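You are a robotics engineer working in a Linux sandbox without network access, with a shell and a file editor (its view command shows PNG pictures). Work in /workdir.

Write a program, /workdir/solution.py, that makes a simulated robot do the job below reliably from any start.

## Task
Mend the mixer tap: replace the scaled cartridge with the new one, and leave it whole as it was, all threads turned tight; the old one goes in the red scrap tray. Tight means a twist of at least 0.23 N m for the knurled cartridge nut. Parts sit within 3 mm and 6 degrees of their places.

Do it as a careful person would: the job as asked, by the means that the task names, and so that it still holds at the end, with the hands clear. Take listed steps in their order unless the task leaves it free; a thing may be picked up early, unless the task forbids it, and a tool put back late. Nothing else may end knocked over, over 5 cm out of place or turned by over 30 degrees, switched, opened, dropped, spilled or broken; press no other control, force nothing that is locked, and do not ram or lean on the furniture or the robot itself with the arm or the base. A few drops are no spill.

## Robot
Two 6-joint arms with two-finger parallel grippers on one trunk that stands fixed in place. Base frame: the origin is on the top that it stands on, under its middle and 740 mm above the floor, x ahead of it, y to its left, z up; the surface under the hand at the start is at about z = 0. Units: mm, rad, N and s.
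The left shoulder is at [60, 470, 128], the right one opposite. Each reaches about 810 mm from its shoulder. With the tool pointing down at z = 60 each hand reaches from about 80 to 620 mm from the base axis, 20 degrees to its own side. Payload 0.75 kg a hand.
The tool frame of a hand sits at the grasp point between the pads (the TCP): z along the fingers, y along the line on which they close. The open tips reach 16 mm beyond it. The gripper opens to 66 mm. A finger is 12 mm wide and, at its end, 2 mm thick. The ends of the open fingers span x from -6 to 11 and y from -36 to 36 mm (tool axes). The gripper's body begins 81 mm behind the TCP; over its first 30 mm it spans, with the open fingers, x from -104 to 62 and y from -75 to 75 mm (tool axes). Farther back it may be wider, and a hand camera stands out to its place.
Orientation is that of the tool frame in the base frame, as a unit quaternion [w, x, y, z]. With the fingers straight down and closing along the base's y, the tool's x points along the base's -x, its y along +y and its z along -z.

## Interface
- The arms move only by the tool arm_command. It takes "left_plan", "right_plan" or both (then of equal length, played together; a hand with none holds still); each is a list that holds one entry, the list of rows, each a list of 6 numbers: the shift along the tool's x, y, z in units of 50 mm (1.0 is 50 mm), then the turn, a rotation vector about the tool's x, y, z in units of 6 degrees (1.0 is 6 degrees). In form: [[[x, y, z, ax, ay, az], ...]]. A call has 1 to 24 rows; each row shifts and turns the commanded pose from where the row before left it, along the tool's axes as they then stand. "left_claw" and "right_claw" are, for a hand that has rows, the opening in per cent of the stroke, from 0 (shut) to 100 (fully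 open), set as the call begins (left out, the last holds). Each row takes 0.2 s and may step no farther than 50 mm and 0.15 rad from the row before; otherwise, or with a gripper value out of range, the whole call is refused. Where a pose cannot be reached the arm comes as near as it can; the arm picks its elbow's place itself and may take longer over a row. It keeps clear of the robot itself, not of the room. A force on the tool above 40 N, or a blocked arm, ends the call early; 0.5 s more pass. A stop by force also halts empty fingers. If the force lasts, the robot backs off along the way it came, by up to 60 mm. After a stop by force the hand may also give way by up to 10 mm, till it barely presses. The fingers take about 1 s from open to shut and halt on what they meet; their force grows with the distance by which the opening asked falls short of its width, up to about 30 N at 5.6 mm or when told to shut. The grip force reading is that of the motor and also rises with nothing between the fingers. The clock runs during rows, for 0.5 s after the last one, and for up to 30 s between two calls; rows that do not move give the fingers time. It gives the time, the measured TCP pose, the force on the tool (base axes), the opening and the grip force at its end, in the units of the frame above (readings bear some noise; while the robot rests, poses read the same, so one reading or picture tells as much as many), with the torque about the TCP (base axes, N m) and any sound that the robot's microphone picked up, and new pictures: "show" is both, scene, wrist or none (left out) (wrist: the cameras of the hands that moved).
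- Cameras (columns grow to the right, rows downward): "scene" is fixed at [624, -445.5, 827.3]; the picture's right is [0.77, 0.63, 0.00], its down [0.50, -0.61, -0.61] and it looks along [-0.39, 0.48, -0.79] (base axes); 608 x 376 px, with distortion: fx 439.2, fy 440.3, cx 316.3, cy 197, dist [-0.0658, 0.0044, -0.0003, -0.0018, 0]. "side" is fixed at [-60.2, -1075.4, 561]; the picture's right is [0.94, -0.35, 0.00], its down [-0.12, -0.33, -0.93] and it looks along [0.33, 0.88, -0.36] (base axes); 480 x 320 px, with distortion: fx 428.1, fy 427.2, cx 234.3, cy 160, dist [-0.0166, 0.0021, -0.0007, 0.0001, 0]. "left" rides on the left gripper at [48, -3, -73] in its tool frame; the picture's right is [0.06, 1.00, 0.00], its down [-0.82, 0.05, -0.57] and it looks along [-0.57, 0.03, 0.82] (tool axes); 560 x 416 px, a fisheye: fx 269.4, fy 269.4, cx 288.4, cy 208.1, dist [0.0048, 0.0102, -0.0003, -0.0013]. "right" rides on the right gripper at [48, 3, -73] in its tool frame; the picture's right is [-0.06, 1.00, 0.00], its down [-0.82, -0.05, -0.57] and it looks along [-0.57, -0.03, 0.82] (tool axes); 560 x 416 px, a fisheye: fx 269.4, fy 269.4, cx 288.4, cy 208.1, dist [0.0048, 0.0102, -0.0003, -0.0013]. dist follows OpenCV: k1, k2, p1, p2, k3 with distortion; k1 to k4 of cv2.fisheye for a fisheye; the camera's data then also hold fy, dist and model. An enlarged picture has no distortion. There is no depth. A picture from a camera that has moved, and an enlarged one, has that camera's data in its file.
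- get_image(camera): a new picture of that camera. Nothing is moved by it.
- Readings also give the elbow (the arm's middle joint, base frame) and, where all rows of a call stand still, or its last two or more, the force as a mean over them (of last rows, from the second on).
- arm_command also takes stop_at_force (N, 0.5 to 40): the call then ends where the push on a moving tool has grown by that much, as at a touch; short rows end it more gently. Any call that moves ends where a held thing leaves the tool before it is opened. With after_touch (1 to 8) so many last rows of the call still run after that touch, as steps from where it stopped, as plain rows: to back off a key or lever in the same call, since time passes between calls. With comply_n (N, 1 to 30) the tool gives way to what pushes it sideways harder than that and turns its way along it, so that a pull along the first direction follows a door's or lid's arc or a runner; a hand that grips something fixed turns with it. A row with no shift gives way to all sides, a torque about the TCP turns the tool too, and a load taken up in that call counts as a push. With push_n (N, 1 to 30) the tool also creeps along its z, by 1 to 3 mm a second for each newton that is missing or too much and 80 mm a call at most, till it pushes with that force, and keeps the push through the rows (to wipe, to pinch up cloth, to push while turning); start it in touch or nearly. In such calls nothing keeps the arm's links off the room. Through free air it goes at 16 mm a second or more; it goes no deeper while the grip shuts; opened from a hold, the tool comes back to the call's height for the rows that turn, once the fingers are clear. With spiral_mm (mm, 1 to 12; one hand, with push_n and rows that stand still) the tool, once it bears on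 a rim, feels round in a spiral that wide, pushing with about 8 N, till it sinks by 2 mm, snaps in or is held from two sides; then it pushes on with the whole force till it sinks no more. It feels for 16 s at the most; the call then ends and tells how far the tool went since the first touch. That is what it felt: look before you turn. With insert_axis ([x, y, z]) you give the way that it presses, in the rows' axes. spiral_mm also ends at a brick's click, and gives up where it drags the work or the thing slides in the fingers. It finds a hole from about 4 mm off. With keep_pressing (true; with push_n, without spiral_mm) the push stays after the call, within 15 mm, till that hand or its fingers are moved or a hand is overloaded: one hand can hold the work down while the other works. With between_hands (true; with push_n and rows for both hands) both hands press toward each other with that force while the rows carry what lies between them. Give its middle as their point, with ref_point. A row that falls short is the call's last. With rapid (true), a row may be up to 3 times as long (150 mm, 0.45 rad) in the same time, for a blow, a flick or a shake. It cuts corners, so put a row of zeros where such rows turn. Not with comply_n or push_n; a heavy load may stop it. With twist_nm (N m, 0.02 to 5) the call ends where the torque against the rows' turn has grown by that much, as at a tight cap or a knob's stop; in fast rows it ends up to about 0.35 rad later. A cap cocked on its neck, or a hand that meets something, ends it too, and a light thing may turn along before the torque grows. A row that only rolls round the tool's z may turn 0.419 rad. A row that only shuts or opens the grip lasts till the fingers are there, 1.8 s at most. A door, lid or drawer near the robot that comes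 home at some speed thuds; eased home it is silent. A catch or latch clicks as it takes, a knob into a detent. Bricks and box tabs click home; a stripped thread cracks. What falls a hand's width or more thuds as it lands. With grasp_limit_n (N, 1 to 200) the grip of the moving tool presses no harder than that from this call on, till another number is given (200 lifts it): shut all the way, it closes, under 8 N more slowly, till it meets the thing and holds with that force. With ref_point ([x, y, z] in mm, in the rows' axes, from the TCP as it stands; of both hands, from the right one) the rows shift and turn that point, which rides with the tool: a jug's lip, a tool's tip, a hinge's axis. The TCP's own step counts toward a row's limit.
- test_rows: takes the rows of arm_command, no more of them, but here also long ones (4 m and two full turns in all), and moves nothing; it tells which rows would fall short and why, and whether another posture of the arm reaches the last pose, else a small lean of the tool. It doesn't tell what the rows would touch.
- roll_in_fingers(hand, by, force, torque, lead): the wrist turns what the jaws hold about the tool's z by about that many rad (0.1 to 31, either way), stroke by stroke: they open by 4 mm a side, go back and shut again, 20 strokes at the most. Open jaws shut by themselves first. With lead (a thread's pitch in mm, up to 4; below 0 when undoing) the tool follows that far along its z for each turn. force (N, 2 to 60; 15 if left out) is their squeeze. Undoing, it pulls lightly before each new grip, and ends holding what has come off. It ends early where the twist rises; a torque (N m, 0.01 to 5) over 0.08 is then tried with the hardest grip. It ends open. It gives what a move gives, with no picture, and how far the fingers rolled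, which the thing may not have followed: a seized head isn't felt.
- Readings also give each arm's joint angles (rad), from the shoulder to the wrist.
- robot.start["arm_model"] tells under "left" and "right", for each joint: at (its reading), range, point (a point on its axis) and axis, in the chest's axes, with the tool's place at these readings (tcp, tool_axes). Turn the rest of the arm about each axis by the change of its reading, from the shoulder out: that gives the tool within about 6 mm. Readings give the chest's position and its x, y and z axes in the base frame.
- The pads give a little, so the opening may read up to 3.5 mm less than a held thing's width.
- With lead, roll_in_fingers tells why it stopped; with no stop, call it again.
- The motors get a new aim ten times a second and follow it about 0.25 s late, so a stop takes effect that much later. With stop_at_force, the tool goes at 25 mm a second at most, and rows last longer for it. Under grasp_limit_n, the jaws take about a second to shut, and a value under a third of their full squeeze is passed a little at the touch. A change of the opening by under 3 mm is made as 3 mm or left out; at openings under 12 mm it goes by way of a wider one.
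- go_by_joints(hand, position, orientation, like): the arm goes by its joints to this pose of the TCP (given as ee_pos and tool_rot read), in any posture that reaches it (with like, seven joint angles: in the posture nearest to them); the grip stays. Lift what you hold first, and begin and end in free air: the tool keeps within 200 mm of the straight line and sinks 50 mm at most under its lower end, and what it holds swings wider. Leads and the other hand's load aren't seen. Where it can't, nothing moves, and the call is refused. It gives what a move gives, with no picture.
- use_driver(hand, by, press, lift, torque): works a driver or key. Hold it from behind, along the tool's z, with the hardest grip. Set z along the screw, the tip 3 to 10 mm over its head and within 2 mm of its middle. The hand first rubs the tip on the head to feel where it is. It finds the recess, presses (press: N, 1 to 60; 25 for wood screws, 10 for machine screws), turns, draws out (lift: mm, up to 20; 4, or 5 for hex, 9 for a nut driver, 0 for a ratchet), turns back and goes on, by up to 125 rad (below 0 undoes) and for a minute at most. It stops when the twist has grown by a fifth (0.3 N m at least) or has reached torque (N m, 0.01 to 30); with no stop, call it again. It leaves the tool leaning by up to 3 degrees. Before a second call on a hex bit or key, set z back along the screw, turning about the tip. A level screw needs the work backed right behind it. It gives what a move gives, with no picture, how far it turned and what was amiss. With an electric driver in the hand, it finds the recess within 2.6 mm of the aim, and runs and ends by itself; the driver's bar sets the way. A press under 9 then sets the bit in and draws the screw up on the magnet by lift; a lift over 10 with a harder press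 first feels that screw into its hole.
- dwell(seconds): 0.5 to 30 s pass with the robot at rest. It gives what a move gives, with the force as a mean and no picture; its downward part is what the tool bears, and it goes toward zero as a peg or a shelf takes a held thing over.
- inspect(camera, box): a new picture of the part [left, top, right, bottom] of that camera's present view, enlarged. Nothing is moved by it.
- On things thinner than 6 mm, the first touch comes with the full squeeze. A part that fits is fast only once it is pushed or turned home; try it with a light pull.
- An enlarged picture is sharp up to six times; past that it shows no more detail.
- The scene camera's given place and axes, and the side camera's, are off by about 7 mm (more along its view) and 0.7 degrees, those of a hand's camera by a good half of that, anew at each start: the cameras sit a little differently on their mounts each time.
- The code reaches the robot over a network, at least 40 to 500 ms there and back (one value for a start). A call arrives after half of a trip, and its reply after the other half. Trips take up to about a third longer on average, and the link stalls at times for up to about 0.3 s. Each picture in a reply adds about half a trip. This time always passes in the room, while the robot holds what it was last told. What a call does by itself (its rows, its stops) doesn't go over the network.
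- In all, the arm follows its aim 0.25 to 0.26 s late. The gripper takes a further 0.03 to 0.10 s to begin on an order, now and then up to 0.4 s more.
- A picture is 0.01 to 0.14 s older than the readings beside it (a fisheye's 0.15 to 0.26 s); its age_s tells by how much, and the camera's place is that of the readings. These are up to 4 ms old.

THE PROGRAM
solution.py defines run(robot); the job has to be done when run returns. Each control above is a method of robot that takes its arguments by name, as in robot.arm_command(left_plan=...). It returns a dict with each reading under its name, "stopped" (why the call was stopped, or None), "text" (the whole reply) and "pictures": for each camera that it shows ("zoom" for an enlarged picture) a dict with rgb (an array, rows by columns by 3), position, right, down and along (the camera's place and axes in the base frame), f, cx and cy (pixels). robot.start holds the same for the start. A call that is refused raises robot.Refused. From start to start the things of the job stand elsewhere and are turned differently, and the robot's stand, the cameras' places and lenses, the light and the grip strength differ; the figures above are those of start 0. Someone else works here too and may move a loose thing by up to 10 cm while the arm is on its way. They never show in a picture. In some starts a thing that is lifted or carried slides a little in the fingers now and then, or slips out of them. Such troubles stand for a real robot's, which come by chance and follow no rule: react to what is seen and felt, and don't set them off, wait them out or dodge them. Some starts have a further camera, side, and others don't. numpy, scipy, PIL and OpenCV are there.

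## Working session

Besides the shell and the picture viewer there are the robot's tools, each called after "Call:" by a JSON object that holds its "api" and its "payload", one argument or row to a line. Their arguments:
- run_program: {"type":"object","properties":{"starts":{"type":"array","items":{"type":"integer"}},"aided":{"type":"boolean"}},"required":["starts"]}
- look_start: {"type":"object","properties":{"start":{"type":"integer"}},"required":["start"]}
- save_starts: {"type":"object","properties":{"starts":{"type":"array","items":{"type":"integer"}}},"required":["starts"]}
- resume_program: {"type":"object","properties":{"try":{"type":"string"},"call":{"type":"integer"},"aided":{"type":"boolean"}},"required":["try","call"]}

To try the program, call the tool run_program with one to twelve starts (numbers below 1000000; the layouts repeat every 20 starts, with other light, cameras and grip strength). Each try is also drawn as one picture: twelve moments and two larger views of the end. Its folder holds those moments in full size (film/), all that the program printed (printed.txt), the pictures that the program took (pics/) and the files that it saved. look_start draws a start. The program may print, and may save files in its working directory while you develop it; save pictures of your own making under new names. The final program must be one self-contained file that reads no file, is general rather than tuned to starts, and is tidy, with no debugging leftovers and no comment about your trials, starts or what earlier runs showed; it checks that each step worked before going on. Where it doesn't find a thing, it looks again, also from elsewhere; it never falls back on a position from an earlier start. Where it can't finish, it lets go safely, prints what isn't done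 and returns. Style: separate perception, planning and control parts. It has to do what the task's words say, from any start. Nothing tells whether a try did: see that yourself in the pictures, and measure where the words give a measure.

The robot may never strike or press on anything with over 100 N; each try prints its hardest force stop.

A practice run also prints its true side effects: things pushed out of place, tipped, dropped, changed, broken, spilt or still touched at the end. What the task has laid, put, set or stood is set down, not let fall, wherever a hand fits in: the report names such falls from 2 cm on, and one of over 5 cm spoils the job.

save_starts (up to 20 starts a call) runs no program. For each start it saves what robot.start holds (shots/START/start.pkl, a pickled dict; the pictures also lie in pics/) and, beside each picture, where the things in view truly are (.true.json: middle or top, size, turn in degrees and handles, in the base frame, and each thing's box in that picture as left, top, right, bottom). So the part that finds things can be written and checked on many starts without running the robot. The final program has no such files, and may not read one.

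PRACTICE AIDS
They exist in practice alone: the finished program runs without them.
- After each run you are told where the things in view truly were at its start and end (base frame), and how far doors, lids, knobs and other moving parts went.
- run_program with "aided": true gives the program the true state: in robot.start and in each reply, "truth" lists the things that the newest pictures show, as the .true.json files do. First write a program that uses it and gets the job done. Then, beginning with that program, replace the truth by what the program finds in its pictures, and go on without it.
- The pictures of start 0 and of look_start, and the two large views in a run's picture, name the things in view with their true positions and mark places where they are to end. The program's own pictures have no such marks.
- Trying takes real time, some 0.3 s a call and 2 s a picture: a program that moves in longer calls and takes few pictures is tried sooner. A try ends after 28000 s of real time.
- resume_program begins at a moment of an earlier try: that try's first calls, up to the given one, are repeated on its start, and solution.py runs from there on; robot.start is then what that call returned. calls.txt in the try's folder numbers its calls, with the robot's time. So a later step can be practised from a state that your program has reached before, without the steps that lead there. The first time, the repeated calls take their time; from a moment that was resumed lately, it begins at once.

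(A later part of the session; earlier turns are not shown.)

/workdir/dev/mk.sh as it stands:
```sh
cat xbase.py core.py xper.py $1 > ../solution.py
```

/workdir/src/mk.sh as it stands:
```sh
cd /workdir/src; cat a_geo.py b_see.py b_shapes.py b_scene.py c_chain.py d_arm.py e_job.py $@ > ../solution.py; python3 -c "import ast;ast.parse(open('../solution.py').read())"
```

```bash
cd /workdir/src; cat b_shapes.py b_scene.py
```

```text
# ----------------------------------------------------------------------------------------------------------------------
# Perception: the things of the job, and finding them
# ----------------------------------------------------------------------------------------------------------------------

BOARD_TOP, TRAY_FLOOR = 9.0, 4.0
BOARD = Shape(boxes=[(79, 91, -156, -144, 9, 22)],
              edges=[(rectangle(-147, 127, -327, 327, 8, 6), wood_outside)])
TAP = Shape(cylinders=[(27, 44, 47.8), (24, 44, 106.3), (16, 106, 116.9)],
            boxes=[(-55, 55, -75, 75, 9, 17), (-40, 40, -56, 56, 17, 44), (-114, 0, -15, 15, 62, 100),
                   (40, 58, -22, 22, 17, 38)],
            edges=[(rectangle(-40, 40, -56, 56, 44, 2), warm_inside), (ring(27, 47.8), any_step),
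                   (ring(24, 106.3), any_step), (ring(16, 116.9), any_step), (ring(13.9, 116.9), any_step)],
            walls=[(24, 55, 105, any_step)], tint=warm_inside)
TRAY = Shape(boxes=[(-42, 42, -55, 55, 0, 22)],
             edges=[(line(a + (22,), b + (22,), 3), red_inside) for a, b in
                    (((-42, -44), (-42, 44)), ((-31, 55), (31, 55)), ((42, 44), (42, -44)), ((31, -55), (-31, -55)))],
             tint=red_inside)
NUT = Shape(cylinders=[(20, 0, 26)],
            edges=[(ring(19.95, 26), any_step), (ring(10.5, 26), any_step)],
            underside=[ring(20, 0), ring(16.9, 0)], walls=[(20.4, 2, 24, any_step)], tint=gold_inside)
COVER = Shape(cylinders=[(24, 0, 27), (22.8, 0, 31.3), (10.5, 0, 33.5)],
              edges=[(ring(22.8, 31.3), any_step), (ring(10.5, 33.6, 1), any_step)],
              underside=[ring(24, 0), ring(21.9, 0)], walls=[(24, 2, 27, any_step)])
LEVER = Shape(cylinders=[(20, 1, 20), (18, 1, 22)], boxes=[(-78, -10, -9, 9, 13, 20), (-78, -10, -6.5, 6.5, 13, 22)],
              edges=[(ring(20, 20), any_step), (ring(18, 22), any_step),
                     (ring(2, 22.3, 0.6, -12, 3), red_inside), (ring(2, 22.3, 0.6, -12, -3), blue_inside),
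                     (line((-75, 6.5, 22), (-22, 6.5, 22)), any_step), (line((-22, -6.5, 22), (-75, -6.5, 22)), any_step)],
              underside=[ring(20, 1), rectangle(-4.3, 4.3, -4.3, 4.3, 1, 1),
                         line((-75, 6.5, 13), (-22, 6.5, 13)), line((-22, -6.5, 13), (-75, -6.5, 13))],
              walls=[(20, 2, 19, any_step)])


def cartridge(body, tint):
    corners = [(x, y) for x in (-3.9, 3.9) for y in (-3.9, 3.9)]
    return Shape(cylinders=[(12.5, 1, 29.8), (9.3, 29, 36.8)], boxes=[(-4, 4, -4, 4, 36, 57.2)],
                 edges=[(ring(12.5, 1, 1), body), (ring(12.5, 29.8, 1), any_step), (ring(9.3, 36.8, 1), any_step),
                        (rectangle(-4, 4, -4, 4, 57.2, 0.8), any_step),
                        (np.concatenate([line(corner + (40,), corner + (56,), 1) for corner in corners]), any_step)],
                 walls=[(12.5, 2, 29, body)], tint=tint)


NEW_CARTRIDGE, OLD_CARTRIDGE = cartridge(blue_inside, blue_inside), cartridge(any_step, warm_inside)

# The hand cameras' nominal places, and the outline of one finger from the middle of its inner face, in the tool's frame.
MOUNTS = {"left": frame(turn([-0.49, -0.4611, 1.4593]), [47.6, -2.9, -72.6]),
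          "right": frame(turn([-0.4687, -0.4981, 1.575]), [47.6, 2.9, -72.6])}
FINGER = np.array([(9.44, -0.06, 16.59), (-1.54, -0.09, 16.63), (-25.49, 6.65, -49.78), (-27, 7, -62), (11, 60, -70),
                   (29, 60, -55), (21, 27, -40), (18.38, 24.64, -34.38), (8.83, 2.42, 15.03)])


def finger_outlines(opening):
    outline = FINGER + [0, opening / 2, 0]
    return outline, outline * [1, -1, 1]


def find_mount(view, side, opening):
    """Where the camera truly sits on its hand, from the fingers in its picture."""
    edges = []
    for outline, order in zip(finger_outlines(opening), (-1, 1)):
        for a, b, low, high, pitch in ((0, 1, 0.15, 0.85, 1), (1, 2, 0.05, 0.9, 2.5), (7, 8, 0.2, 0.96, 1.8)):
            ends = [outline[a] + share * (outline[b] - outline[a]) for share in (low, high)]
            edges.append(line(*ends[::order], pitch))
    fingers = Thing("fingers", Shape(edges=[(np.concatenate(edges), dark_inside)]))
    camera = Thing("camera", Shape(), MOUNTS[side])
    search(camera, view, fingers, [], camera, grid(steps(12, 1), steps(11, 1), steps(12, 2)), 0.011)
    found = fit(camera, [view], [fingers], [], {camera: np.repeat([4, 0.004], 3)}, [0.022, 0.011, 0.011])
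    return camera.pose if found[fingers][0] > 0.5 else MOUNTS[side]


def find_board(view):
    """The board's pose in the base frame, or None if the picture does not show it."""
    camera, board, tries = Thing("camera", Shape(), view.pose), Thing("board", BOARD), []
    for yaw in steps(0.8, 0.2):
        board.pose = upright([300, 0, 0], yaw)
        changes = grid(steps(180, 10), steps(200, 10), about_z=steps(0.08, 0.04))
        tries.append((search(camera, view, board, [], board, changes, 0.009, 60), board.pose))
    board.pose = max(tries, key=lambda entry: entry[0])[1]
    found = fit(camera, [view], [board], [], {board: np.array([10, 10, 5, 0, 0, 0.04])}, [0.02, 0.01, 0.006])
    board.pose[2, 3] = 0
    return board.pose if found[board][1] > 40 else None


ROUND, FOUND = 360, 0.5
AROUND, SQUARE = np.arange(12) * np.pi / 6, np.arange(4) * np.pi / 2


class Part(Thing):
    """A loose part of the tap.

    seat, entry and clear are the heights of its foot where it sits on the tap, where its close fit begins and where it
    is free of the tap. The pads hold it at the height hold over its foot, where it is width wide, from one of the
    headings. It may be mounted in any of the turns.
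    """

    def __init__(self, name, shape, seat, entry, clear, hold, width, sides, headings, turns):
        super().__init__(name, shape, sides=sides)
        self.seat, self.entry, self.clear, self.hold, self.width = seat, entry, clear, hold, width
        self.headings, self.turns, self.rest = headings, turns, seat
        self.radius, self.height = shape.cylinders[0][0], max(solid[-1] for solid in [*shape.cylinders, *shape.boxes])
        points = grid(steps(84, 12), steps(24, 12), 17)[:, :3]
        self.footprint = points[shape.distance(points) < 5] * [1, 1, 0]
        self.lying = [frame(turn([0, np.pi / 2, 0]), [-self.height / 2, 0, self.radius])]
        self.inverted = [frame(turn([np.pi, 0, 0]), self.height * UP)] if self.height < 2 * self.radius else []

    @property
    def stands(self):
        return tilt_of(self.placed) < 0.7

    def sits(self):
        """Tells whether the part, as measured on the tap, is in its place. A short edge tells less surely of a turn."""
        turned = 0 if self.sides == ROUND else abs(wrapped(yaw_of(self.pose), 2 * np.pi / self.sides)) / np.sqrt(self.sides)
        off = self.pose[:3, 3] - self.rest * UP
        return np.hypot(*off[:2]) < 2.5 and abs(off[2]) < 2.5 and max(turned, tilt_of(self.pose)) < np.radians(4.5)


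class Scene:
    """What is known of the things on the board. A thing is found when the share FOUND of its edges is met."""

    def __init__(self):
        self.board, self.tap, self.tray = Thing("board", BOARD), Thing("tap", TAP), Thing("scrap tray", TRAY, sides=2)
        along_handle = np.r_[steps(0.5, 0.25), steps(0.5, 0.25) + np.pi]
        self.lever = Part("lever", LEVER, 145, 159, 159, 13.5, 39, 1, along_handle, [0])
        self.cover = Part("cover", COVER, 107, 134, 159, 21, 47, ROUND, AROUND, [0])
        self.nut = Part("nut", NUT, 108, 120, 159, 15.5, 39.4, ROUND, AROUND, AROUND)
        self.old = Part("old cartridge", OLD_CARTRIDGE, 101, 117, 117, 50, 7, 4, SQUARE, SQUARE)
        self.new = Part("new cartridge", NEW_CARTRIDGE, 101, 117, 117, 50, 7, 4, SQUARE, SQUARE)
        self.nut.rest = 113
        self.lever.lying = [self.lever.lying[0] @ upright((0, 0, 0), roll) for roll in (-1.72, 1.72)]
        self.things = [self.board, self.tap, self.lever, self.cover, self.nut, self.old]
        for part in self.things[2:]:
            part.parent, part.pose = self.tap, upright(part.seat * UP)

    @property
    def landmarks(self):
        return [self.board, self.tap] + [thing for thing in self.things if thing.parent is self.tap]

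    def in_tray(self, point):
        return self.tray in self.things and (np.abs(carry(inverse(self.tray.pose), point)[:2]) < (42, 55)).all()

    def floor(self, point):
        on_board = -150 < point[0] < 130 and abs(point[1]) < 330
        return BOARD_TOP * on_board + TRAY_FLOOR * self.in_tray(point)

    def forget(self, thing):
        """Strikes a thing that is no longer where it was from the list of known things."""
        thing.attach(None)
        self.things = [other for other in self.things if other is not thing]

    def locate(self, camera, views, doubt=3.0):
        """Corrects the pose of the camera's hand, which is off by about doubt mm, by the edges of board and tap."""
        spreads = {camera.parent: np.repeat([doubt, doubt / 200], 3)}
        if views[0].fisheye:
            fit(camera, views[:1], [self.board], self.things, spreads, np.geomspace(0.012 * min(doubt, 5), 0.008, 4))
            spreads[self.tap] = np.array([2, 2, 0, 0, 0, 0.03])
        return fit(camera, views, self.landmarks, self.things, spreads, [0.025, 0.014, 0.008, 0.004])

    def locate_anew(self, camera, view):
        """The same for a hand whose pose is only roughly known."""
        turns = grid(about_x=steps(0.2, 0.02), about_y=steps(0.2, 0.02), about_z=steps(0.15, 0.03))
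        search(camera, view, self.board, self.things, camera.parent, turns, 0.022)
        self.locate(camera, [view], 15)
        return self.locate(camera, [view])

    def follow_tap(self, camera, view):
        """Looks for a tap that has been shifted, first near by and then farther off; tells whether it was found."""
        before, mm = self.tap.pose, 1 / np.linalg.norm(self.tap.pose[:3, 3] + 60 * UP - camera.placed[:3, 3])
        for span, swing in ((20, 0.3), (110, 0.7)):
            turned = [nudged(before, change) for change in grid(about_z=steps(swing, 0.1))]
            self.tap.pose = self.sweep(camera, view, self.tap, turned, span, mm)[0]
            if self.measure(camera, [view], self.tap, [2, 2, 0, 0, 0, 0.05]) >= FOUND + 0.1:
                return True
            self.tap.pose = before
        return False

    def sweep(self, camera, view, thing, poses, span, mm):
        """Shifts each of the poses by up to span to where the thing's edges stand out most; gives them, the best first."""
        tries, pitch = [], max(2, span / 36)
        for thing.pose in poses:
            shifts = grid(steps(span, pitch), steps(span, pitch))
            tries.append((search(camera, view, thing, self.things, thing, shifts, 0.75 * pitch * mm), thing.pose))
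        return [pose for _, pose in sorted(tries, key=lambda entry: -entry[0])]

    def measure(self, camera, views, thing, spread):
        """Fits the thing to the pictures, within about this spread, if it is there; gives the share of its edges met."""
        spins = thing.sides == ROUND and abs(thing.pose[2, 2]) > 0.8
        hand, spread = camera.parent, np.multiply(spread, [1, 1, 1, 1, 1, not spins])
        before, mm = (hand.pose, thing.pose), 1 / np.linalg.norm(thing.placed[:3, 3] - camera.placed[:3, 3])
        search(camera, views[-1], thing, self.things, thing, grid(*(steps(2.5 * s, 1) for s in spread[:3])), 0.8 * mm, 140)
        search(camera, views[-1], thing, self.things, thing, grid(about_z=steps(2.5 * spread[5], 0.03)), 0.5 * mm, 400)
        targets = list(dict.fromkeys([thing] + self.landmarks))
        spreads = {hand: np.repeat([1, 0.004], 3), thing: spread}
        share, count = fit(camera, views, targets, self.things, spreads, np.array([2.5, 1.5, 1, 0.6, 0.5]) * mm)[thing]
        share *= min(1, count / 40)
        if share < FOUND:
            hand.pose, thing.pose = before
        return share

    def best_of(self, camera, views, thing, poses, spread):
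        """Measures the thing starting from each of the poses and keeps the best result; tells whether it was found."""
        hand, tries = camera.parent, [(FOUND, camera.parent.pose, thing.pose)]
        for thing.pose in poses:
            hand.pose = tries[0][1]
            tries.append((self.measure(camera, views, thing, spread), hand.pose, thing.pose))
        share, hand.pose, thing.pose = max(tries, key=lambda entry: entry[0])
        return share > FOUND

    def likely_places(self, camera, view, thing):
        """The places on and round the board where the picture shows something like the thing, the likeliest first."""
        xs, ys = steps(240, 3), steps(420, 3)
        points = grid(xs, ys, 25)[:, :3]
        pixels, eye = view.project(carry(inverse(camera.placed), points)), camera.placed[:3, 3]
        free = view.shows(pixels) & (np.linalg.norm(points - eye, axis=1) < 480)
        for other in self.things:
            if other is not self.tray:
                inward = inverse(other.placed)
                free &= ~other.shape.hides(carry(inward, points), carry(inward, eye), 5)
        ground = eye + (points - eye) * (eye[2] - BOARD_TOP) / (eye[2] - 25)
        beyond = np.maximum(np.abs(ground[:, 0] + 10) - 140, np.abs(ground[:, 1]) - 330)
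        regions = [(beyond < -8, 1.0), ((beyond > 8) & (ground[:, 0] < 140), 0.3)]
        if self.tray in self.things:
            off_tray = (np.abs(carry(inverse(self.tray.pose), points)[:, :2]) - (42, 55)).max(1)
            regions = [(region & (off_tray > 12), weight) for region, weight in regions] + [(off_tray < -4, 0.5)]
        colours, oddness = view.sample(pixels).reshape(len(xs), len(ys), 3), 0
        for region, weight in regions:
            mask = np.float32(region & free).reshape(len(xs), len(ys), 1)
            usual = cv2.blur(colours * mask, (45, 45)) / (cv2.blur(mask, (45, 45))[..., None] + 1e-6)
            oddness = oddness + weight * mask[..., 0] * thing.shape.tint(colours, usual).clip(0)
        aside = np.linalg.norm(carry(inverse(camera.parent.pose), points)[:, :2], axis=1)
        oddness, places = cv2.GaussianBlur(oddness, (0, 0), 3).ravel() / (1 + (aside / 150) ** 2), []
        while len(places) < 3 and oddness.max() > 1.5:
            places.append(points[oddness.argmax()])
            oddness[np.linalg.norm(points - places[-1], axis=1) < 50] = 0
        return places

    def recognise(self, camera, view, thing, place):
        """Tells whether the thing is near the place, and if so takes note of how it stands or lies."""
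        before, mm = thing.pose, 1 / np.linalg.norm(place - camera.placed[:3, 3])
        foot, poses = np.r_[place[:2], self.floor(place)], []
        self.things = self.things + [thing]
        stances = [np.eye(4)] + (thing.lying + thing.inverted if isinstance(thing, Part) else [])
        for stance in stances:
            stance = nudged(stance, np.r_[-carry(stance, thing.shape.middle)[:2], 0, 0, 0, 0])
            yaws = steps(np.pi / (thing.sides if abs(stance[2, 2]) > 0.8 else 1), 0.1)
            poses += self.sweep(camera, view, thing, [upright(foot, yaw) @ stance for yaw in yaws], 44, mm)[:3]
        if self.best_of(camera, [view], thing, poses, [2, 2, 0, 0, 0, 0.06]):
            return True
        self.forget(thing)
        thing.pose = before
        return False
```

```bash
cd /workdir/src; cat c_chain.py d_arm.py
```

```text
# ----------------------------------------------------------------------------------------------------------------------
# Planning
# ----------------------------------------------------------------------------------------------------------------------

class Chain:
    """The kinematics of one arm. offsets and rest stand for what the arm's readings are known to be off by.

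    spin is 1 if the last joint's angle grows counterclockwise, as seen from behind the tool, and -1 otherwise.
    """

    MARGIN = np.array([0.1, 0.1, 0.35, 0.1, 0.1, 0.1])

    def __init__(self, start, side, base):
        model = start["arm_model"][side]
        self.moving = [i for i, axis in enumerate(model["axis"]) if np.linalg.norm(axis) > 0.5]
        chest = base @ frame(np.transpose(start["chest axes"]), start["chest position"])
        self.zero = np.array(model["at"])[self.moving]
        self.low, self.high = np.array(model["range"])[self.moving].T + [self.MARGIN, -self.MARGIN]
        self.low[1] = -0.2  # an upper arm that leans farther back could meet the room
        self.points = carry(chest, model["point"])[self.moving]
        self.axes = unit(model["axis"])[self.moving] @ chest[:3, :3].T
        self.tool = chest @ frame(Rotation.from_matrix(np.transpose(model["tool_axes"])).as_matrix(), model["tcp"])
        self.spin = -np.sign(self.axes[5] @ self.tool[:3, 2])
        self.offsets, self.rest = np.zeros(6), np.zeros(6)

    def forward(self, joints):
        """The tool's pose and its Jacobian."""
        rotation, shift, axes, points = np.eye(3), np.zeros(3), [], []
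        for axis, point, angle in zip(self.axes, self.points, joints + self.offsets - self.zero):
            axes.append(rotation @ axis)
            points.append(rotation @ point + shift)
            rotation = rotation @ turn(axis * angle)
            shift = points[-1] - rotation @ point
        pose = nudged(frame(rotation, shift) @ self.tool, self.rest)
        return pose, np.vstack([np.cross(axes, pose[:3, 3] - points).T, np.transpose(axes)])

    def solve(self, goal, joints=None):
        """The joint angles that come closest to the goal, and by how much they miss it."""
        scale, joints = np.repeat([1.0, 200.0], 3), (self.zero if joints is None else joints).copy()
        pose = self.forward(joints)[0]
        bearings = [np.arctan2(*(end[:2, 3] - self.points[0, :2])[::-1]) for end in (goal, pose)]
        swing = wrapped(bearings[0] - bearings[1])
        joints[0] += swing * np.sign(self.axes[0, 2])
        joints[5] = wrapped(joints[5] + self.spin * (yaw_of(goal @ inverse(pose)) - swing))
        for _ in range(20):
            pose, jacobian = self.forward(joints)
            miss, jacobian = gap(goal, pose) * scale, jacobian * scale[:, None]
            for _ in range(2):
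                step = np.linalg.solve(jacobian.T @ jacobian + 25 * np.eye(6), jacobian.T @ miss)
                jacobian = jacobian * np.where(step < 0, joints > self.low, joints < self.high)
            joints, last = np.clip(joints + step / max(1, np.abs(step).max() / 0.4), self.low, self.high), joints
            if np.abs(joints - last).max() < 2e-4:
                break
        return joints, np.linalg.norm(miss)

    def strain(self, poses):
        """A cost for taking these poses one after the other: a stretched arm is less exact."""
        joints, cost = None, 0.0
        for pose in poses:
            joints, miss = self.solve(pose, joints)
            cost += 20 * miss + 30 * max(0, 0.85 - joints[2]) + 40 * max(0, abs(joints[5]) - 2.6) + 0.2 * abs(joints[5])
        return cost


PADS = np.array([3.0, 0.0, 9.0])
LEANS, ALL_LEANS = np.radians([0, 7, 14, 21, 28]), np.radians(np.arange(-177, 180, 6))
HOVER, ROOM = 55.0, 15.0
GRIPPER = np.concatenate([grid(np.linspace(-104, 62, 9), np.linspace(-75, 75, 8), -81)[:, :3],
                          grid(steps(22, 22) + 50, steps(22, 22), -62)[:, :3],
                          grid(steps(45, 45), steps(45, 45), [-130, -175, -220])[:, :3]])


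def hand_points(opening):
    """Points on the outside of a hand, in its tool frame."""
    fingers = [(x, side * (opening / 2 + y), z) for side in (-1, 1)
               for z, xs, ys in ((16, (-2, 10), (0, 3)), (-8, (-11, 14), (3, 14)), (-34, (-20, 19), (5, 25)),
                                 (-55, (-27, 29), (7, 30, 50))) for x in xs for y in ys]
    return np.concatenate([GRIPPER, fingers])


def opening_for(part):
    return min(66.0, part.width + 25)


def grip_on(part, heading, lean, pads=PADS):
    """The tool's pose in the part's frame."""
    return pointing_down(part.hold * UP, heading, lean) @ frame(position=-pads)


def resting(part):
    """The part's pose, without a slight tilt, which is more likely a fault of measuring."""
    return upright(part.placed[:3, 3], yaw_of(part.placed)) if tilt_of(part.placed) < 0.12 else part.placed


def lift_from(part, holder, scene):
    """How far the part is raised from the holder, and how far over it a hand begins its approach."""
    return max(40.0, part.clear + 12 - part.seat) if holder is scene.tap else HOVER


def clearance(points, things):
    return min((thing.shape.distance(carry(inverse(thing.placed), points)).min() for thing in things), default=np.inf)


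def stance_cost(scene, hand, part, holder, pose, grip):
    """A cost for having the hand at this grip with the part at the pose."""
    tool = pose @ grip
    body = carry(tool, GRIPPER)
    if tool[2, 2] > -0.5 or body[:, 2].min() < BOARD_TOP + 6:
        return np.inf
    others = [thing for thing in scene.things if thing not in (part, holder) and thing.parent is not scene.tap or
              thing.parent is scene.tap and holder is not scene.tap and thing is not part]
    crowding = max(0.0, ROOM - clearance(carry(tool, hand_points(opening_for(part))), others))
    lowness = max(0.0, BOARD_TOP + 20 - body[:, 2].min())
    toward_leaflet = max(0.0, (body[:, 0] - 130 - 0.4 * body[:, 2]).max())
    return 3 * crowding + lowness + toward_leaflet + hand.chain.strain([tool, raised(tool, lift_from(part, holder, scene))])


def plan_place(scene, hand, part, grip, places):
    """The cheapest of the places, each a holder and a pose in its frame, for this grip; with its cost."""
    costs = [stance_cost(scene, hand, part, holder, holder.placed @ pose, grip) for holder, pose in places]
    return min(costs), places[int(np.argmin(costs))]


def plan_grip(scene, hands, part, places):
    """The hand and the grip with which the part is best taken from where it is to one of the places, if there is one."""
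    pose, options = resting(part), []
    headings = part.headings if abs(pose[2, 2]) > 0.7 else (0, np.pi)
    for hand, lean, heading in itertools.product(hands, LEANS if part.stands else ALL_LEANS, headings):
        grip = grip_on(part, heading, lean)
        cost = 12 * (np.pi - tilt_of(pose @ grip)) + hand.parked + stance_cost(scene, hand, part, part.parent, pose, grip)
        options.append((cost, hand, grip))
    best = (150.0, None)
    for cost, hand, grip in sorted(options, key=lambda option: option[0]):
        if cost < best[0]:
            best = min(best, (cost + plan_place(scene, hand, part, grip, places)[0], (hand, grip)), key=lambda b: b[0])
    return best[1]


def plan_spots(scene, hands, part, stances, room=65):
    """Free places on the board for the part in these stances, one for each hand that has a good one within easy reach."""
    others, options = [thing for thing in scene.things if thing is not part], []
    spots = grid(steps(100, 20), steps(300, 20), BOARD_TOP)[:, :3]
    costs = 0.02 * np.abs(spots[:, 1]) + (90 + room - np.linalg.norm(spots[:, :2] - scene.tap.pose[:2, 3], axis=1)).clip(0)
    for i, spot in enumerate(spots):
        points = part.footprint + spot
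        beyond = np.maximum(np.abs(points[:, 0] + 15) - 110, np.abs(points[:, 1]) - 305).max()
        costs[i] += 2 * max(0, beyond) + 0.02 * max(0, room - clearance(points + 17 * UP, others)) ** 2
    for hand in hands:
        reach = np.linalg.norm(spots[:, :2] - hand.chain.points[0, :2], axis=1)
        total = costs + 0.3 * (np.abs(reach - 370) - 110).clip(0)
        options.append((total.min(), spots[total.argmin()]))
    best = min(cost for cost, _ in options)
    return [(scene.board, upright(spot) @ stance) for cost, spot in options if cost < best + 20 for stance in stances]


def turned(stances, yaws=AROUND):
    return [upright((0, 0, 0), yaw) @ stance for stance in stances for yaw in yaws]


def plan_view(hand, point, height=200):
    """A pose within easy reach from which the hand's camera has a free view of the point on the table."""
    shoulder = hand.chain.points[0, :2]
    way = point[:2] - shoulder
    reach = np.clip(np.linalg.norm(way), 330, 520)
    lean = np.arctan2(np.linalg.norm(way) - reach, height).clip(-0.4, 0.6)
    return pointing_down([*(shoulder + reach * unit(way)), height], np.arctan2(way[1], way[0]), lean)


def plan_path(scene, hand, goal):
    """Joint angles, a short step apart, that take the hand to the goal over the things in its way."""
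    start, (end, miss) = hand.joints, hand.chain.solve(goal)
    if miss > 8:
        raise Trouble(f"the {hand.name} cannot reach its goal")
    points, others = hand.outline(), [thing for thing in scene.things if thing is not hand.load]

    def room(path):
        return clearance(np.concatenate([carry(hand.chain.forward(joints)[0], points) for joints in path]), others)

    needed, options = min(ROOM, room([start]) - 1, room([end]) - 1), []
    for height in (0, max(hand.pose[2, 3], goal[2, 3]), 160, 190, 215, 240):
        lifted = [hand.chain.solve(raised(pose, max(0, height - pose[2, 3])), joints)[0]
                  for pose, joints in ((hand.pose, start), (goal, end))]
        corners, path = [start, *lifted, end], []
        for a, b in zip(corners, corners[1:]):
            length = np.abs(b - a) @ [450, 450, 350, 180, 180, 0]
            count = int(np.ceil(max(length / 25, np.abs(b - a).sum() / 0.11) - 0.05))
            path += list(np.linspace(a, b, count + 1)[1:])
        options.append((room(path + [end]), path))
        if options[-1][0] >= needed:
            return path
    best, path = max(options, key=lambda option: option[0])
    if best < min(needed, 4):
        raise Trouble(f"the {hand.name} has no free way to its goal")
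    return path


# ----------------------------------------------------------------------------------------------------------------------
# Control: the hands
# ----------------------------------------------------------------------------------------------------------------------

class Hand(Thing):
    """One arm with its gripper and camera. Its pose is the true one: the readings, corrected by what the camera saw."""

    PLAY = np.array([1.2, 11.0, 3.0, 2.0, 2.5, 1.2]) * 1e-3
    STIFFNESS = np.array([100, 240, 170, 50, 150, 12]) * 1e3

    def __init__(self, robot, side, base):
        super().__init__(side + " hand", Shape())
        self.robot, self.side, self.base = robot, side, base
        self.nominal, self.chain = Chain(robot.start, side, base), Chain(robot.start, side, base)
        self.camera = Thing("camera", Shape(), MOUNTS[side], self)
        self.lens = View(robot.start["pictures"][side])
        self.normal, self.evidence = np.diag(np.r_[np.full(6, 0.03), np.full(3, 15)] ** -2), np.zeros(9)
        self.slack, self.load, self.parked, self.heard = np.zeros(6), None, False, ""
        self.read(robot.start)

    def call(self, control, **arguments):
        try:
            return getattr(self.robot, control)(**arguments)
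        except self.robot.Refused as refusal:
            raise Trouble(f"a call was refused: {refusal}")

    def read(self, reply):
        w, x, y, z = reply[self.side + "_tool_rot"]
        tool = self.base @ frame(Rotation.from_quat([x, y, z, w]).as_matrix(), reply[self.side + "_ee_pos"])
        joints = np.array(reply[self.side + "_joint angles"])[self.chain.moving]
        pose, jacobian = self.nominal.forward(joints)
        self.joints = joints + np.linalg.solve(jacobian, gap(tool, pose))
        self.pose = self.chain.forward(self.joints)[0]
        self.opening, self.wrist = reply[self.side + "_opening"], self.chain.spin * self.joints[5]
        self.push, self.twist = reply[self.side + "_contact_force"][2], reply[self.side + "_wrist_torque"][2]
        self.heard += str(reply.get("heard") or "")

    def learn(self, fully):
        """Takes the present pose, as a picture gave it, for the truth. A full view also tells of the joints' offsets."""
        if fully:
            pose, jacobian = self.nominal.forward(self.joints)
            weights = np.repeat([1.0, 250.0], 3)
            slope = np.c_[jacobian, np.eye(6, 3)] * weights[:, None]
            self.normal += slope.T @ slope
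            self.evidence += slope.T @ (gap(self.pose, pose) * weights)
            self.chain.offsets = np.linalg.solve(self.normal, self.evidence)[:6]
        self.chain.rest = np.zeros(6)
        self.chain.rest = gap(self.pose, self.chain.forward(self.joints)[0])

    def bearing(self, thing):
        """The heading from the shoulder to the thing."""
        return np.arctan2(*(thing.placed[:3, 3] - self.chain.points[0])[1::-1])

    def outline(self):
        """Points on the outside of the hand and round what it holds."""
        points = hand_points(self.opening)
        if self.load:
            corners = [self.load.footprint + height * UP for height in (0, self.load.height)]
            points = np.concatenate([points, carry(self.load.pose, np.concatenate(corners))])
        return points

    def view(self, picture):
        view = View(picture)
        for outline in finger_outlines(self.opening):
            view.cover(carry(inverse(self.camera.pose), loop(outline, 3)[:, 0]), 0.012)
        return view

    def settle(self):
        """Pictures are older than the readings, so the arm has to stand for a moment before one is taken."""
        self.read(self.call("dwell", seconds=0.6))

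    def wide_view(self):
        return self.view(self.call("get_image", camera=self.side)["pictures"][self.side])

    def close_view(self, point, radius):
        seen_at = carry(inverse(self.camera.placed), point)
        half = min(130, self.lens.focal[0] * radius / np.linalg.norm(seen_at))
        middle = np.clip(self.lens.project(seen_at), half, self.lens.size - half)
        box = [int(value) for value in np.r_[middle - half, middle + half]]
        return self.view(self.call("inspect", camera=self.side, box=box)["pictures"]["zoom"])

    def run(self, rows, opening=None, **options):
        """Runs rows given in mm and rad; gives the reason if the call was stopped."""
        rows = (np.array(rows) / np.repeat([50, np.radians(6)], 3)).tolist()
        if opening is not None:
            options[self.side + "_claw"] = float(100 * opening / 66)
        reply = self.call("arm_command", **{self.side + "_plan": [rows]}, **options)
        self.read(reply)
        if reply["stopped"] or "push_n" in options:
            self.slack[:] = 0
        if self.load and self.opening < self.load.width - 4:
            raise Trouble(f"the {self.load.name} slipped out of the fingers")
        return reply["stopped"]

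    def set_fingers(self, opening):
        self.run(np.zeros((2, 6)), opening)

    def roll(self, angle, pace, **options):
        """Turns the last joint alone, counterclockwise as seen from above; gives the reason if it was stopped."""
        count = int(np.ceil(abs(angle) / pace))
        rows = grid(about_z=np.full(count, -angle / max(count, 1)))
        for first in range(0, count, 24):
            stopped = self.run(rows[first:first + 24], **options)
            if stopped:
                return stopped

    def _slack_after(self, travel, slack):
        """Friction leaves each joint behind its aim, by the slack, on the side from which it came."""
        ahead = np.sign(travel) * np.maximum(self.PLAY, np.sign(travel) * slack)
        return np.where(np.abs(travel) > 3e-4, ahead, slack)

    def _aim_at(self, aims, opening=None):
        poses = [self.nominal.forward(aim)[0] for aim in [self.joints + self.slack, *aims]]
        moves = [inverse(before) @ after for before, after in zip(poses, poses[1:])]
        return self.run([np.r_[move[:3, 3], turn_of(move[:3, :3])] for move in moves], opening)

    def bear(self, force):
        """Sets the joints' aims off from where they stand, so that the hand bears straight up with this force."""
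        torques = force * self.chain.forward(self.joints)[1][2]
        aim, last = self.joints + torques / self.STIFFNESS + np.tanh(torques / 500) * self.PLAY, self.joints + self.slack
        stopped = self._aim_at(np.linspace(last, aim, 3 + int(np.abs(aim - last).sum() / 0.04))[1:])
        if not stopped:
            self.slack = aim - self.joints
        return stopped

    def tug(self, by):
        """One brisk pull straight up; the inertia of what the load is stuck on keeps that in its place."""
        jacobian = self.chain.forward(self.joints)[1]
        give = jacobian @ (jacobian[2] / self.STIFFNESS)
        self.run([(by / give[2] * give.reshape(2, 3) @ self.pose[:3, :3]).ravel()], rapid=True)
        self.slack[:] = 0

    def follow(self, path, opening=None):
        """Moves through these joint angles, taking up the slack of each joint that turns back; tells if it was stopped."""
        for first in range(0, len(path), 24):
            start = joints = self.joints
            slack, aims = self.slack, []
            for goal in path[first:first + 24]:
                slack, joints = self._slack_after(goal - joints, slack), goal
                aims.append(joints + slack)
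            stopped = self._aim_at(aims, opening)
            if stopped:
                return stopped
            moved = np.abs(self.joints - start) > 1.5e-3
            self.slack = np.where(moved, np.sign(slack) * self.PLAY, slack + joints - self.joints).clip(-2 * self.PLAY, 2 * self.PLAY)

    def trim(self, change, point):
        """The joints' travel for a small change at the point, and the rise that it gives.

        A joint that has to turn back lands less surely, and is left alone if the others can do its work.
        """
        tolerance = np.array([0.3, 0.3, 1.5, 0.015, 0.015, 0.015])
        jacobian = self.chain.forward(self.joints)[1]
        jacobian[:3] += np.cross(jacobian[3:].T, point - self.pose[:3, 3]).T
        slope, wanted, options = jacobian / tolerance[:, None], change / tolerance, []
        for used in itertools.product((0, 1), repeat=6):
            part = slope * used
            travel = np.linalg.solve(part.T @ part + 100 * np.eye(6), part.T @ wanted)
            doubt = 0.12 * self.PLAY * used + 0.25 * np.abs(self._slack_after(travel, self.slack) - self.slack)
            options.append((np.sum((part @ travel - wanted) ** 2) + np.sum((slope * doubt) ** 2), tuple(travel)))
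        travel = np.array(min(options)[1])
        return travel, jacobian[2] @ travel

    def creep(self, goal, pace, tolerance=np.inf, force=13.0):
        """Brings the hand, or what it holds, up or down to the goal, keeping it in line; tells whether it got there.

        It gives up, and eases off, when the hand stays behind its aim against this force.
        """
        thing, owed, spare = self.load or self, 0.0, 3
        way = np.sign(goal[2, 3] - thing.placed[2, 3])
        while owed < 2 or (-way * self.push < force and owed < 2.5 * force):
            change, height = gap(goal, thing.placed), thing.placed[2, 3]
            if change[2] * way < 1.5:
                spare -= 1
                if np.hypot(*change[:2]) < tolerance or spare < 0:
                    return True
            change[2] = way * np.clip(change[2] * way, 0, pace)
            travel, rise = self.trim(change, thing.placed[:3, 3])
            if self.follow(np.linspace(self.joints, self.joints + travel, 3 + int(np.abs(travel).sum() / 0.08))[1:]):
                return False
            asked, gained = max(rise * way, 0.5), max((thing.placed[2, 3] - height) * way, 0)
            owed = 0.0 if gained > 0.6 * asked and -way * self.push < 10 else max(0.0, owed + asked - gained)
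        self.run(np.tile(np.r_[-way * owed / 4 * self.pose[2, :3], 0, 0, 0], (4, 1)))
        self.slack[:] = 0
        return False

    def press(self, force, **options):
        """Pushes straight down with this force."""
        return self.run(np.zeros((8, 6)), push_n=force, insert_axis=(-self.pose[2, :3]).tolist(), **options)
```

```bash
cd /workdir/src; cat dbg.py rep.py t_lib.py t9.py x5.py
```

```text
import pickle, time, traceback, functools
np.set_printoptions(precision=1,suppress=True,linewidth=220)
LOG=[]; EV=[]; DEPTH=[0]; JOB=[None]; T0=time.time()
def pack(r):
    r=dict(r)
    if r.get('pictures'): r['pictures']={c:dict(p,rgb=cv2.imencode('.png',np.asarray(p['rgb']))[1]) for c,p in r['pictures'].items()}
    return r
def state():
    j=JOB[0]
    if j is None: return None
    s=j.scene; S={t.name:(t.pose.copy(),t.parent and t.parent.name) for t in s.things}
    for h in j.hands: S[h.name]=(h.pose.copy(),h.camera.pose,h.opening)
    return S
class Spy:
    def __init__(s,robot): s._r=robot; s.start=robot.start; s.Refused=robot.Refused; LOG.append(('start',{},pack(robot.start),None))
    def __getattr__(s,name):
        def f(**k):
            st=state(); r=getattr(s._r,name)(**k); LOG.append((name,k,pack(r),st))
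            x=extra(r) if name=='arm_command' else []
            if x: ev('  !! '+' | '.join(x)[:260])
            return r
        return f
def extra(r): return [l for l in r['text'].split('\n') if l and not l.startswith(('stops so far','left_','right_','chest','clock','left joints','right joints','truth'))]
def ev(t): EV.append((len(LOG)-1,'  '*DEPTH[0]+t,state()))
def short(a):
    if isinstance(a,Thing): return a.name
    if isinstance(a,np.ndarray) and a.shape==(4,4): return '%s'%a[:3,3]
    if isinstance(a,(list,tuple,np.ndarray,View,Scene,Job)): return ''
    return '%.3g'%a if isinstance(a,float) else str(a)
def where(t): P=t.placed; return '%s y%.0f t%.1f'%(P[:3,3],57.3*yaw_of(P),57.3*tilt_of(P))
def trace(cls,name,after=None,head=True):
    f=getattr(cls,name)
    @functools.wraps(f)
    def g(self,*a,**k):
        t=name+'('+','.join(x for x in map(short,a) if x)+')'
        if head: ev(t); DEPTH[0]+=1
        try: r=f(self,*a,**k)
        finally: DEPTH[0]-=head
        if after: ev(('= ' if head else t+' ')+after(self,r,*a,**k))
        return r
    setattr(cls,name,g)
for n in 'survey pick insert move approach unscrew tighten grip_nut press_home recover stand_up seek seek_on_tap'.split():
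    if hasattr(Job,n): trace(Job,n)
trace(Job,'travel',lambda s,r,h,g,*a,**k:'miss %s q %s'%(gap(g,h.pose)*[1,1,1,57,57,57],np.array2string(h.joints,precision=2)),False)
trace(Hand,'set_fingers',lambda s,r,*a:'-> %.1f at %s'%(s.opening,s.pose[:3,3]),False)
trace(Hand,'press',lambda s,r,*a,**k:'%s %s'%(k,where(s.load or s)),False)
trace(Hand,'roll',lambda s,r,*a,**k:'q6 %.3f Tz %.2f at %s'%(s.joints[5],s.twist,s.pose[:3,3]),False)
trace(Hand,'bear',lambda s,r,*a:'%s F%.0f'%(s.pose[:3,3],s.push),False)
trace(Hand,'tug',lambda s,r,*a:'%s'%(s.pose[:3,3]),False)
trace(Scene,'follow_tap',lambda s,r,*a:where(s.tap))
trace(Scene,'recognise',lambda s,r,c,v,t,p:'%s %s'%(p,r),False)
_measure=Scene.measure
def measure(s,c,v,t,*a,**k):
    p=t.pose; r=_measure(s,c,v,t,*a,**k); ev('measure %s %.2f %s d%s'%(t.name,r,where(t),gap(t.pose,p)*[1,1,1,57,57,57])+(' inhand %s'%carry(t.pose,t.hold*UP) if isinstance(t.parent,Hand) else '')); return r
Scene.measure=measure
_locate=Scene.locate
def locate(s,c,v,*a,**k):
    p=c.parent.pose; r=_locate(s,c,v,*a,**k); ev('locate %s b %.2f/%d t %.2f/%d d%s tap %s %.1f'%('W' if v[0].fisheye else 'z',*r[s.board],*r[s.tap],gap(c.parent.pose,p)*[1,1,1,57,57,57],s.tap.pose[:2,3],57.3*yaw_of(s.tap.pose))); return r
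Scene.locate=locate
_creep,_follow,TRACK=Hand.creep,Hand.follow,[]
def follow(s,*a,**k): r=_follow(s,*a,**k); TRACK.append(((s.load or s).placed,s.push)); return r
def creep(s,goal,*a,**k):
    TRACK[:]=[((s.load or s).placed,s.push)]; r='exc'
    try: r=_creep(s,goal,*a,**k); return r
    finally: ev('creep %s %s: '%(goal[:3,3],r)+' '.join('%.1f/%.0f/%.1f%s'%(np.hypot(*g[:2]),-g[2],57*np.linalg.norm(g[3:]),'[F%.0f]'%f if abs(f)>9 else '') for g,f in((gap(goal,p),f) for p,f in TRACK)))
Hand.creep,Hand.follow=creep,follow
_init=Job.__init__
def init(s,robot): _init(s,robot); JOB[0]=s
Job.__init__=init
_print=print
def print(*a): ev('PRINT '+' '.join(map(str,a))); _print(len(LOG)-1,*a)
_run=run
def run(robot):
    try: _run(Spy(robot))
    except Exception: print(traceback.format_exc()[-1500:])
    finally:
        open('trace.txt','w').write('\n'.join('%d %s'%e[:2] for e in EV)+'\n'); pickle.dump((LOG,EV),open('log.pkl','wb'))
        _print('calls',len(LOG),'pics',sum(1 for l in LOG if l[2].get('pictures')),'clock',[l[2]['clock'] for l in LOG if 'clock' in l[2]][-1],'real %.0f cpu %.0f'%(time.time()-T0,time.process_time()))
from t_lib import *
# compact report of runs: rep.py 31 [starts]
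for d in sorted(glob.glob(f'/workdir/runs/{int(sys.argv[1]):03d}_start*'),key=lambda d:int(d.split('start')[1])):
    s=d.split('start')[1]
    if sys.argv[2:] and s not in sys.argv[2:]: continue
    L=open(d+'/trace.txt').read().split('\n'); print('==',s)
    tw=[l.split('Tz')[1].split()[0] for l in L if 'roll(-0.025' in l]
    for l in L:
        t=' '.join(l.split())
        if 'PRINT' in t or 'press(' in t or 'follow_tap' in t or ('!!' in t and 'heard: snap' not in t and 'heard: pop' not in t and 'torque grew' not in t): print('  ',t[:150])
    low=[(l.split()[0],l.split('measure ')[1].split('[')[0]) for l in L if 'measure ' in l and 0.4<float(l.split('[')[0].split()[-1])<0.58]
    print('   twists',' '.join(tw),'| bear',[l.split('bear(')[1].split(')')[0] for l in L if 'bear(-' in l][-1:],'| low',' '.join(a+':'+b.strip() for a,b in low))
import sys,pickle,json,time,glob; sys.path.insert(0,'../dev')
exec(''.join(open('/workdir/src/'+f).read() for f in('a_geo.py','b_see.py','b_shapes.py','b_scene.py')))
from mont import mont
np.set_printoptions(precision=2,suppress=True,linewidth=200)
def overlay(pic,camera,targets,things,scale=1,gamma=.8,view=None):
    v=view or View(pic); im=cv2.resize(np.clip(255*(pic['rgb']/255)**gamma,0,255).astype(np.uint8),None,fx=scale,fy=scale,interpolation=cv2.INTER_CUBIC)
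    for t in targets:
        for e,_ in visible_edges(t,camera,things):
            uv=v.project(carry(inverse(camera.placed)@t.placed,e[:,0]))
            for u in uv[v.shows(uv)]: cv2.circle(im,tuple(np.round(((u+.5)*scale-.5)*8).astype(int).tolist()),9,(0,255,0),-1,cv2.LINE_AA,3)
    return im
def start(s):
    S=pickle.load(open(f'../shots/{s}/start.pkl','rb')); T={}
    for c in S['pictures']:
        for t in json.load(open(f'../shots/{s}/pics/000_{c}.true.json'))['things']: T[t['name']]=t
    return S,T
def rpose(r,h): w,x,y,z=r[h+'_tool_rot']; return frame(Rotation.from_quat([x,y,z,w]).as_matrix(),r[h+'_ee_pos'])
class Run:
    def __init__(s,name):
        a,b=(name.split('_')+['*'])[:2]; s.dir=sorted(glob.glob(f'/workdir/runs/{int(a):03d}_start{b}'))[0]
        s.LOG,s.EV=pickle.load(open(s.dir+'/log.pkl','rb'))
    def pic(s,i):
        c,p=list(s.LOG[i][2]['pictures'].items())[0]; return s.LOG[i][1].get('camera',c),dict(p,rgb=cv2.imdecode(p['rgb'],1))
    def state(s,i,after=True):
        """scene + camera as known after (or before) the work on picture i"""
        if after:
            j=i
            while j+1<len(s.LOG) and s.LOG[j+1][0]=='inspect' and s.LOG[j][0]=='get_image': j+=1
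            E=[e for e in s.EV if e[0]==j and e[1].strip().startswith(('measure','locate'))]; S=E[-1][2] if E else s.LOG[i][3]
        else: S=s.LOG[i][3]
        sc=Scene(); N={t.name:t for t in vars(sc).values() if isinstance(t,Thing)}; cams={}
        for h in('left','right'):
            H=N[h+' hand']=Thing(h+' hand',Shape(),S[h+' hand'][0]); H.opening=S[h+' hand'][2]; cams[h]=Thing('camera',Shape(),S[h+' hand'][1],H)
        sc.things=[N[n] for n in S if not n.endswith('hand')]
        for t in sc.things: t.pose,t.parent=S[t.name][0],N.get(S[t.name][1])
        sc.N=N
        return sc,cams[s.LOG[i][1]['camera']]
    def view(s,i,cam):
        v=View(s.pic(i)[1])
        for o in finger_outlines(cam.parent.opening): v.cover(carry(inverse(cam.pose),loop(o,3)[:,0]),0.012)
        return v
    def show(s,i,w=600,raw=False):
        sc,cam=s.state(i); p=s.pic(i)[1]
        return overlay(p,cam,[] if raw else sc.things,sc.things,w/p['rgb'].shape[1],view=s.view(i,cam))
    def truth(s,i):
        return {t['name']:t for t in s.LOG[i][2].get('truth',[])}
from t_lib import *
import re
from multiprocessing import Pool
NAMES={'lever':('lever','mixer lever'),'cover':('cover','cartridge cover'),'nut':('nut','knurled cartridge nut'),'old c':('old','scaled cartridge'),'new c':('new','new cartridge')}
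def cases():
    C=[]
    for d in sorted(glob.glob('/workdir/runs/033_*')):
        for l in open(d+'/printed.txt'):
            m=re.match(r'(\w+(?: c)?) \[.*-> \[(.*?)\] tilt (\d+) .* \[(\d+), (\d+)\]',l)
            if m: C+=[('33_'+d.split('start')[1],m[1],np.array(m[2].split(),float),int(m[3]),int(m[k])) for k in(4,5)]
    return C
RUNS={}
def setup(c):
    n,name,p,tilt,i=c; R=RUNS.setdefault(n,None) or Run(n); RUNS[n]=R
    sc,cam=R.state(i,False); part=getattr(sc,NAMES[name][0]); part.parent=None
    o=R.truth(0)['cartridge cover']['centre']
    for k in range(i,i-12,-1):
        t=R.truth(k).get(NAMES[name][1])
        if t: p[:]=np.array(t['centre'])-[o[0],o[1],0]; break
    return R,sc,cam,part
def one(c):
    R,sc,cam,part=setup(c); n,name,p,tilt,i=c; t0=time.process_time()
    P=sc.likely_places(cam,R.view(i-1,cam),part); rank=next((k for k,q in enumerate(P) if np.hypot(*(q-p)[:2])<(45 if name=='lever' else 25)),-1)
    S=[]; m=sc.measure
    def mm(*a): r=m(*a); S.append(round(float(r),2)); return r
    sc.measure=mm; ok=sc.recognise(cam,R.view(i,cam),part,P[rank] if rank>=0 else np.r_[p[:2]+8,25])
    mid=carry(part.placed,[-29*(name=='lever'),0,part.height/2]); im=overlay(R.pic(i)[1],cam,[part] if ok else [],sc.things,.7,view=R.view(i,cam))
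    return c,rank,ok,S,round(57.3*tilt_of(part.placed)),(mid-p).round(),round(time.process_time()-t0,1),im
if __name__=='__main__':
    C=[c for c in cases() if c[1][:3] in sys.argv[1].split(',') or sys.argv[1]=='all']; res=Pool(2).map(one,C); ims=[];L=[]
    for c,rank,ok,S,t,d,cpu,im in sorted(res,key=lambda r:(r[0][1],r[0][3])):
        bad=bool(rank<0 or not ok or abs(t-c[3])>10 or np.hypot(*d[:2])>6)
        if bad or len(sys.argv)>2: print(c[0],c[4],c[1],c[3],'rank',rank,ok,' '.join('%d'%(100*s) for s in S),t,d,cpu,'BAD'*bad)
        if bad or (len(sys.argv)>2 and c[3]>0): ims.append(im); L.append(f'{c[0]}:{c[4]}')
    print(len(res),'ranks',np.bincount([r[1]+1 for r in res]),'min best',min(max(r[3]) for r in res if r[2]),'cpu',max(r[6] for r in res))
    if ims: mont(ims[:20],5,384,labels=L[:20])

NAMES={'lever':'mixer lever','cover':'cartridge cover','nut':'knurled cartridge nut','old cartridge':'scaled cartridge','new cartridge':'new cartridge'}
def tru(name):
    for l in LOG[::-1][:3]:
        for x in l[2].get('truth',[]):
            if x['name']==NAMES[name]: return x
def jobrun(self):
    scene=self.scene; self.survey(); self.find(scene.tray); self.find(scene.new); rng=np.random.default_rng(int(abs(self.robot.start['left_ee_pos'][0])*100))
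    for part in (scene.lever,scene.cover,scene.nut,scene.old,scene.new):
        def one():
            self.find(part)
            if part is scene.nut: self.unscrew()
            places=[(scene.tap,upright(part.seat*UP,y)) for y in part.turns] if part is scene.new else [(scene.tray,raised(s,4)) for s in turned([np.eye(4)])] if part is scene.old else plan_spots(scene,self.hands,part,turned([np.eye(4)],part.turns))
            hand=self.pick(part,places); holder,pose=plan_place(scene,hand,part,inverse(part.pose),places)[1]
            path=plan_path(scene,hand,raised(holder.placed@pose,lift_from(part,holder,scene))@inverse(part.pose))
            k=max(1,int(len(path)*(rng.uniform(.05,.6) if part is scene.new else rng.uniform(.2,.9)))); hand.follow(path[:k]); at=part.placed[:3,3]
            hand.load=None; scene.forget(part); hand.follow(path[k:k+4],66); hand.creep(raised(hand.pose,max(10,200-hand.pose[2,3])),40); self.robot.dwell(seconds=3)
            self.robot.get_image(camera='scene'); t=tru(part.name)
            if t is None: self.travel(hand,plan_view(hand,at)); self.look(hand); t=tru(part.name)
            if t is None: _print(part.name,'from',at,'lost'); return
            p=carry(hand.base,t['centre']); I=[]
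            for hand,dh in((self.hand_near(p),0),(self.hand_near(p),1.6)):
                g=plan_view(hand,p); g=frame(turn(dh*UP)@g[:3,:3],g[:3,3]) if abs(g[2,2])>.97 else g
                self.travel(hand,g,66); self.look(hand); hand.close_view(p,90 if part is scene.lever else 60); I.append(len(LOG)-1)
            t=tru(part.name) or t; _print(part.name[:5],at.round(),'->',carry(hand.base,t['centre']).round(),'tilt',t['tilt'],t['foot_top_z'],I)
            part.pose=upright([p[0],p[1],9]); scene.things.append(part)
        self.attempt(one)
Job.run=jobrun
```

```bash
cd /workdir/src; sh mk.sh dbg.py; cat ed.py; cat t1.py t2.py | head -60; cp -r /workdir/src /workdir/src_bak3
```

```text
def sub(f,a,b):
    s=open(f).read(); assert s.count(a)==1,(f,a[:80],s.count(a)); open(f,'w').write(s.replace(a,b))
from t_lib import *
for s in range(40):
    S,T=start(s); tap=np.array(T['grey work board']['centre'])+[10,0,-11]; t=time.time(); b=find_board(View(S['pictures']['scene'])); t=time.time()-t
    o=f'{s} {tap[:2]} '+('none' if b is None else f'{b[:2,3]-tap[:2]} {57*yaw_of(b):.1f} {t:.1f}s')
    if 'side' in S['pictures']: b=find_board(View(S['pictures']['side'])); o+=' side '+('none' if b is None else f'{b[:2,3]-tap[:2]} {57*yaw_of(b):.1f}')
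    for h in('left','right'):
        m=find_mount(View(S['pictures'][h]),h,66); o+=f' | {None if m is None else gap(m,MOUNTS[h])*[1,1,1,57,57,57]}'
    print(o)
from t_lib import *
ims=[]
for s in range(40):
    S,T=start(s); tap=np.array(T['grey work board']['centre'])+[10,0,-11]; b=find_board(View(S['pictures']['scene'])); o=f'{s}'
    for h in('left','right'):
        sc=Scene(); v=View(S['pictures'][h]); m=find_mount(v,h,66)
        for f in finger_outlines(66): v.cover(carry(inverse(m),loop(f,3)[:,0]),.015)
        hand=Thing('hand',Shape(),inverse(b)@rpose(S,h)); cam=Thing('cam',Shape(),m,hand); t=time.time()
        f=sc.locate_anew(cam,v); e=gap(hand.pose,frame(position=-tap)@rpose(S,h))
        o+=f' | {np.round(e*[1,1,1,57,57,57]).astype(int)} b {f[sc.board][0]:.2f}/{f[sc.board][1]} t {f[sc.tap][0]:.2f}/{f[sc.tap][1]} {np.abs(sc.tap.pose[:2,3]).max():.1f}'
        for th,n in((sc.new,'new cartridge'),(sc.tray,'red scrap tray')):
            ok=sc.seek(cam,v,th); o+=f' {n[:3]} {sc.last[0]:.2f},{sc.last[1]:.2f}'+(f' {np.linalg.norm(th.pose[:2,3]+tap[:2]-T[n]["centre"][:2]):.0f}mm' if ok else ' ---')
        ims.append((f[sc.board][0],s,overlay(S['pictures'][h],cam,sc.things,sc.things)))
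    print(o,'%.1fs'%(time.time()-t))
ims.sort(key=lambda a:a[0]); mont([i[2] for i in ims[:6]],3,640,labels=[i[1] for i in ims])
```

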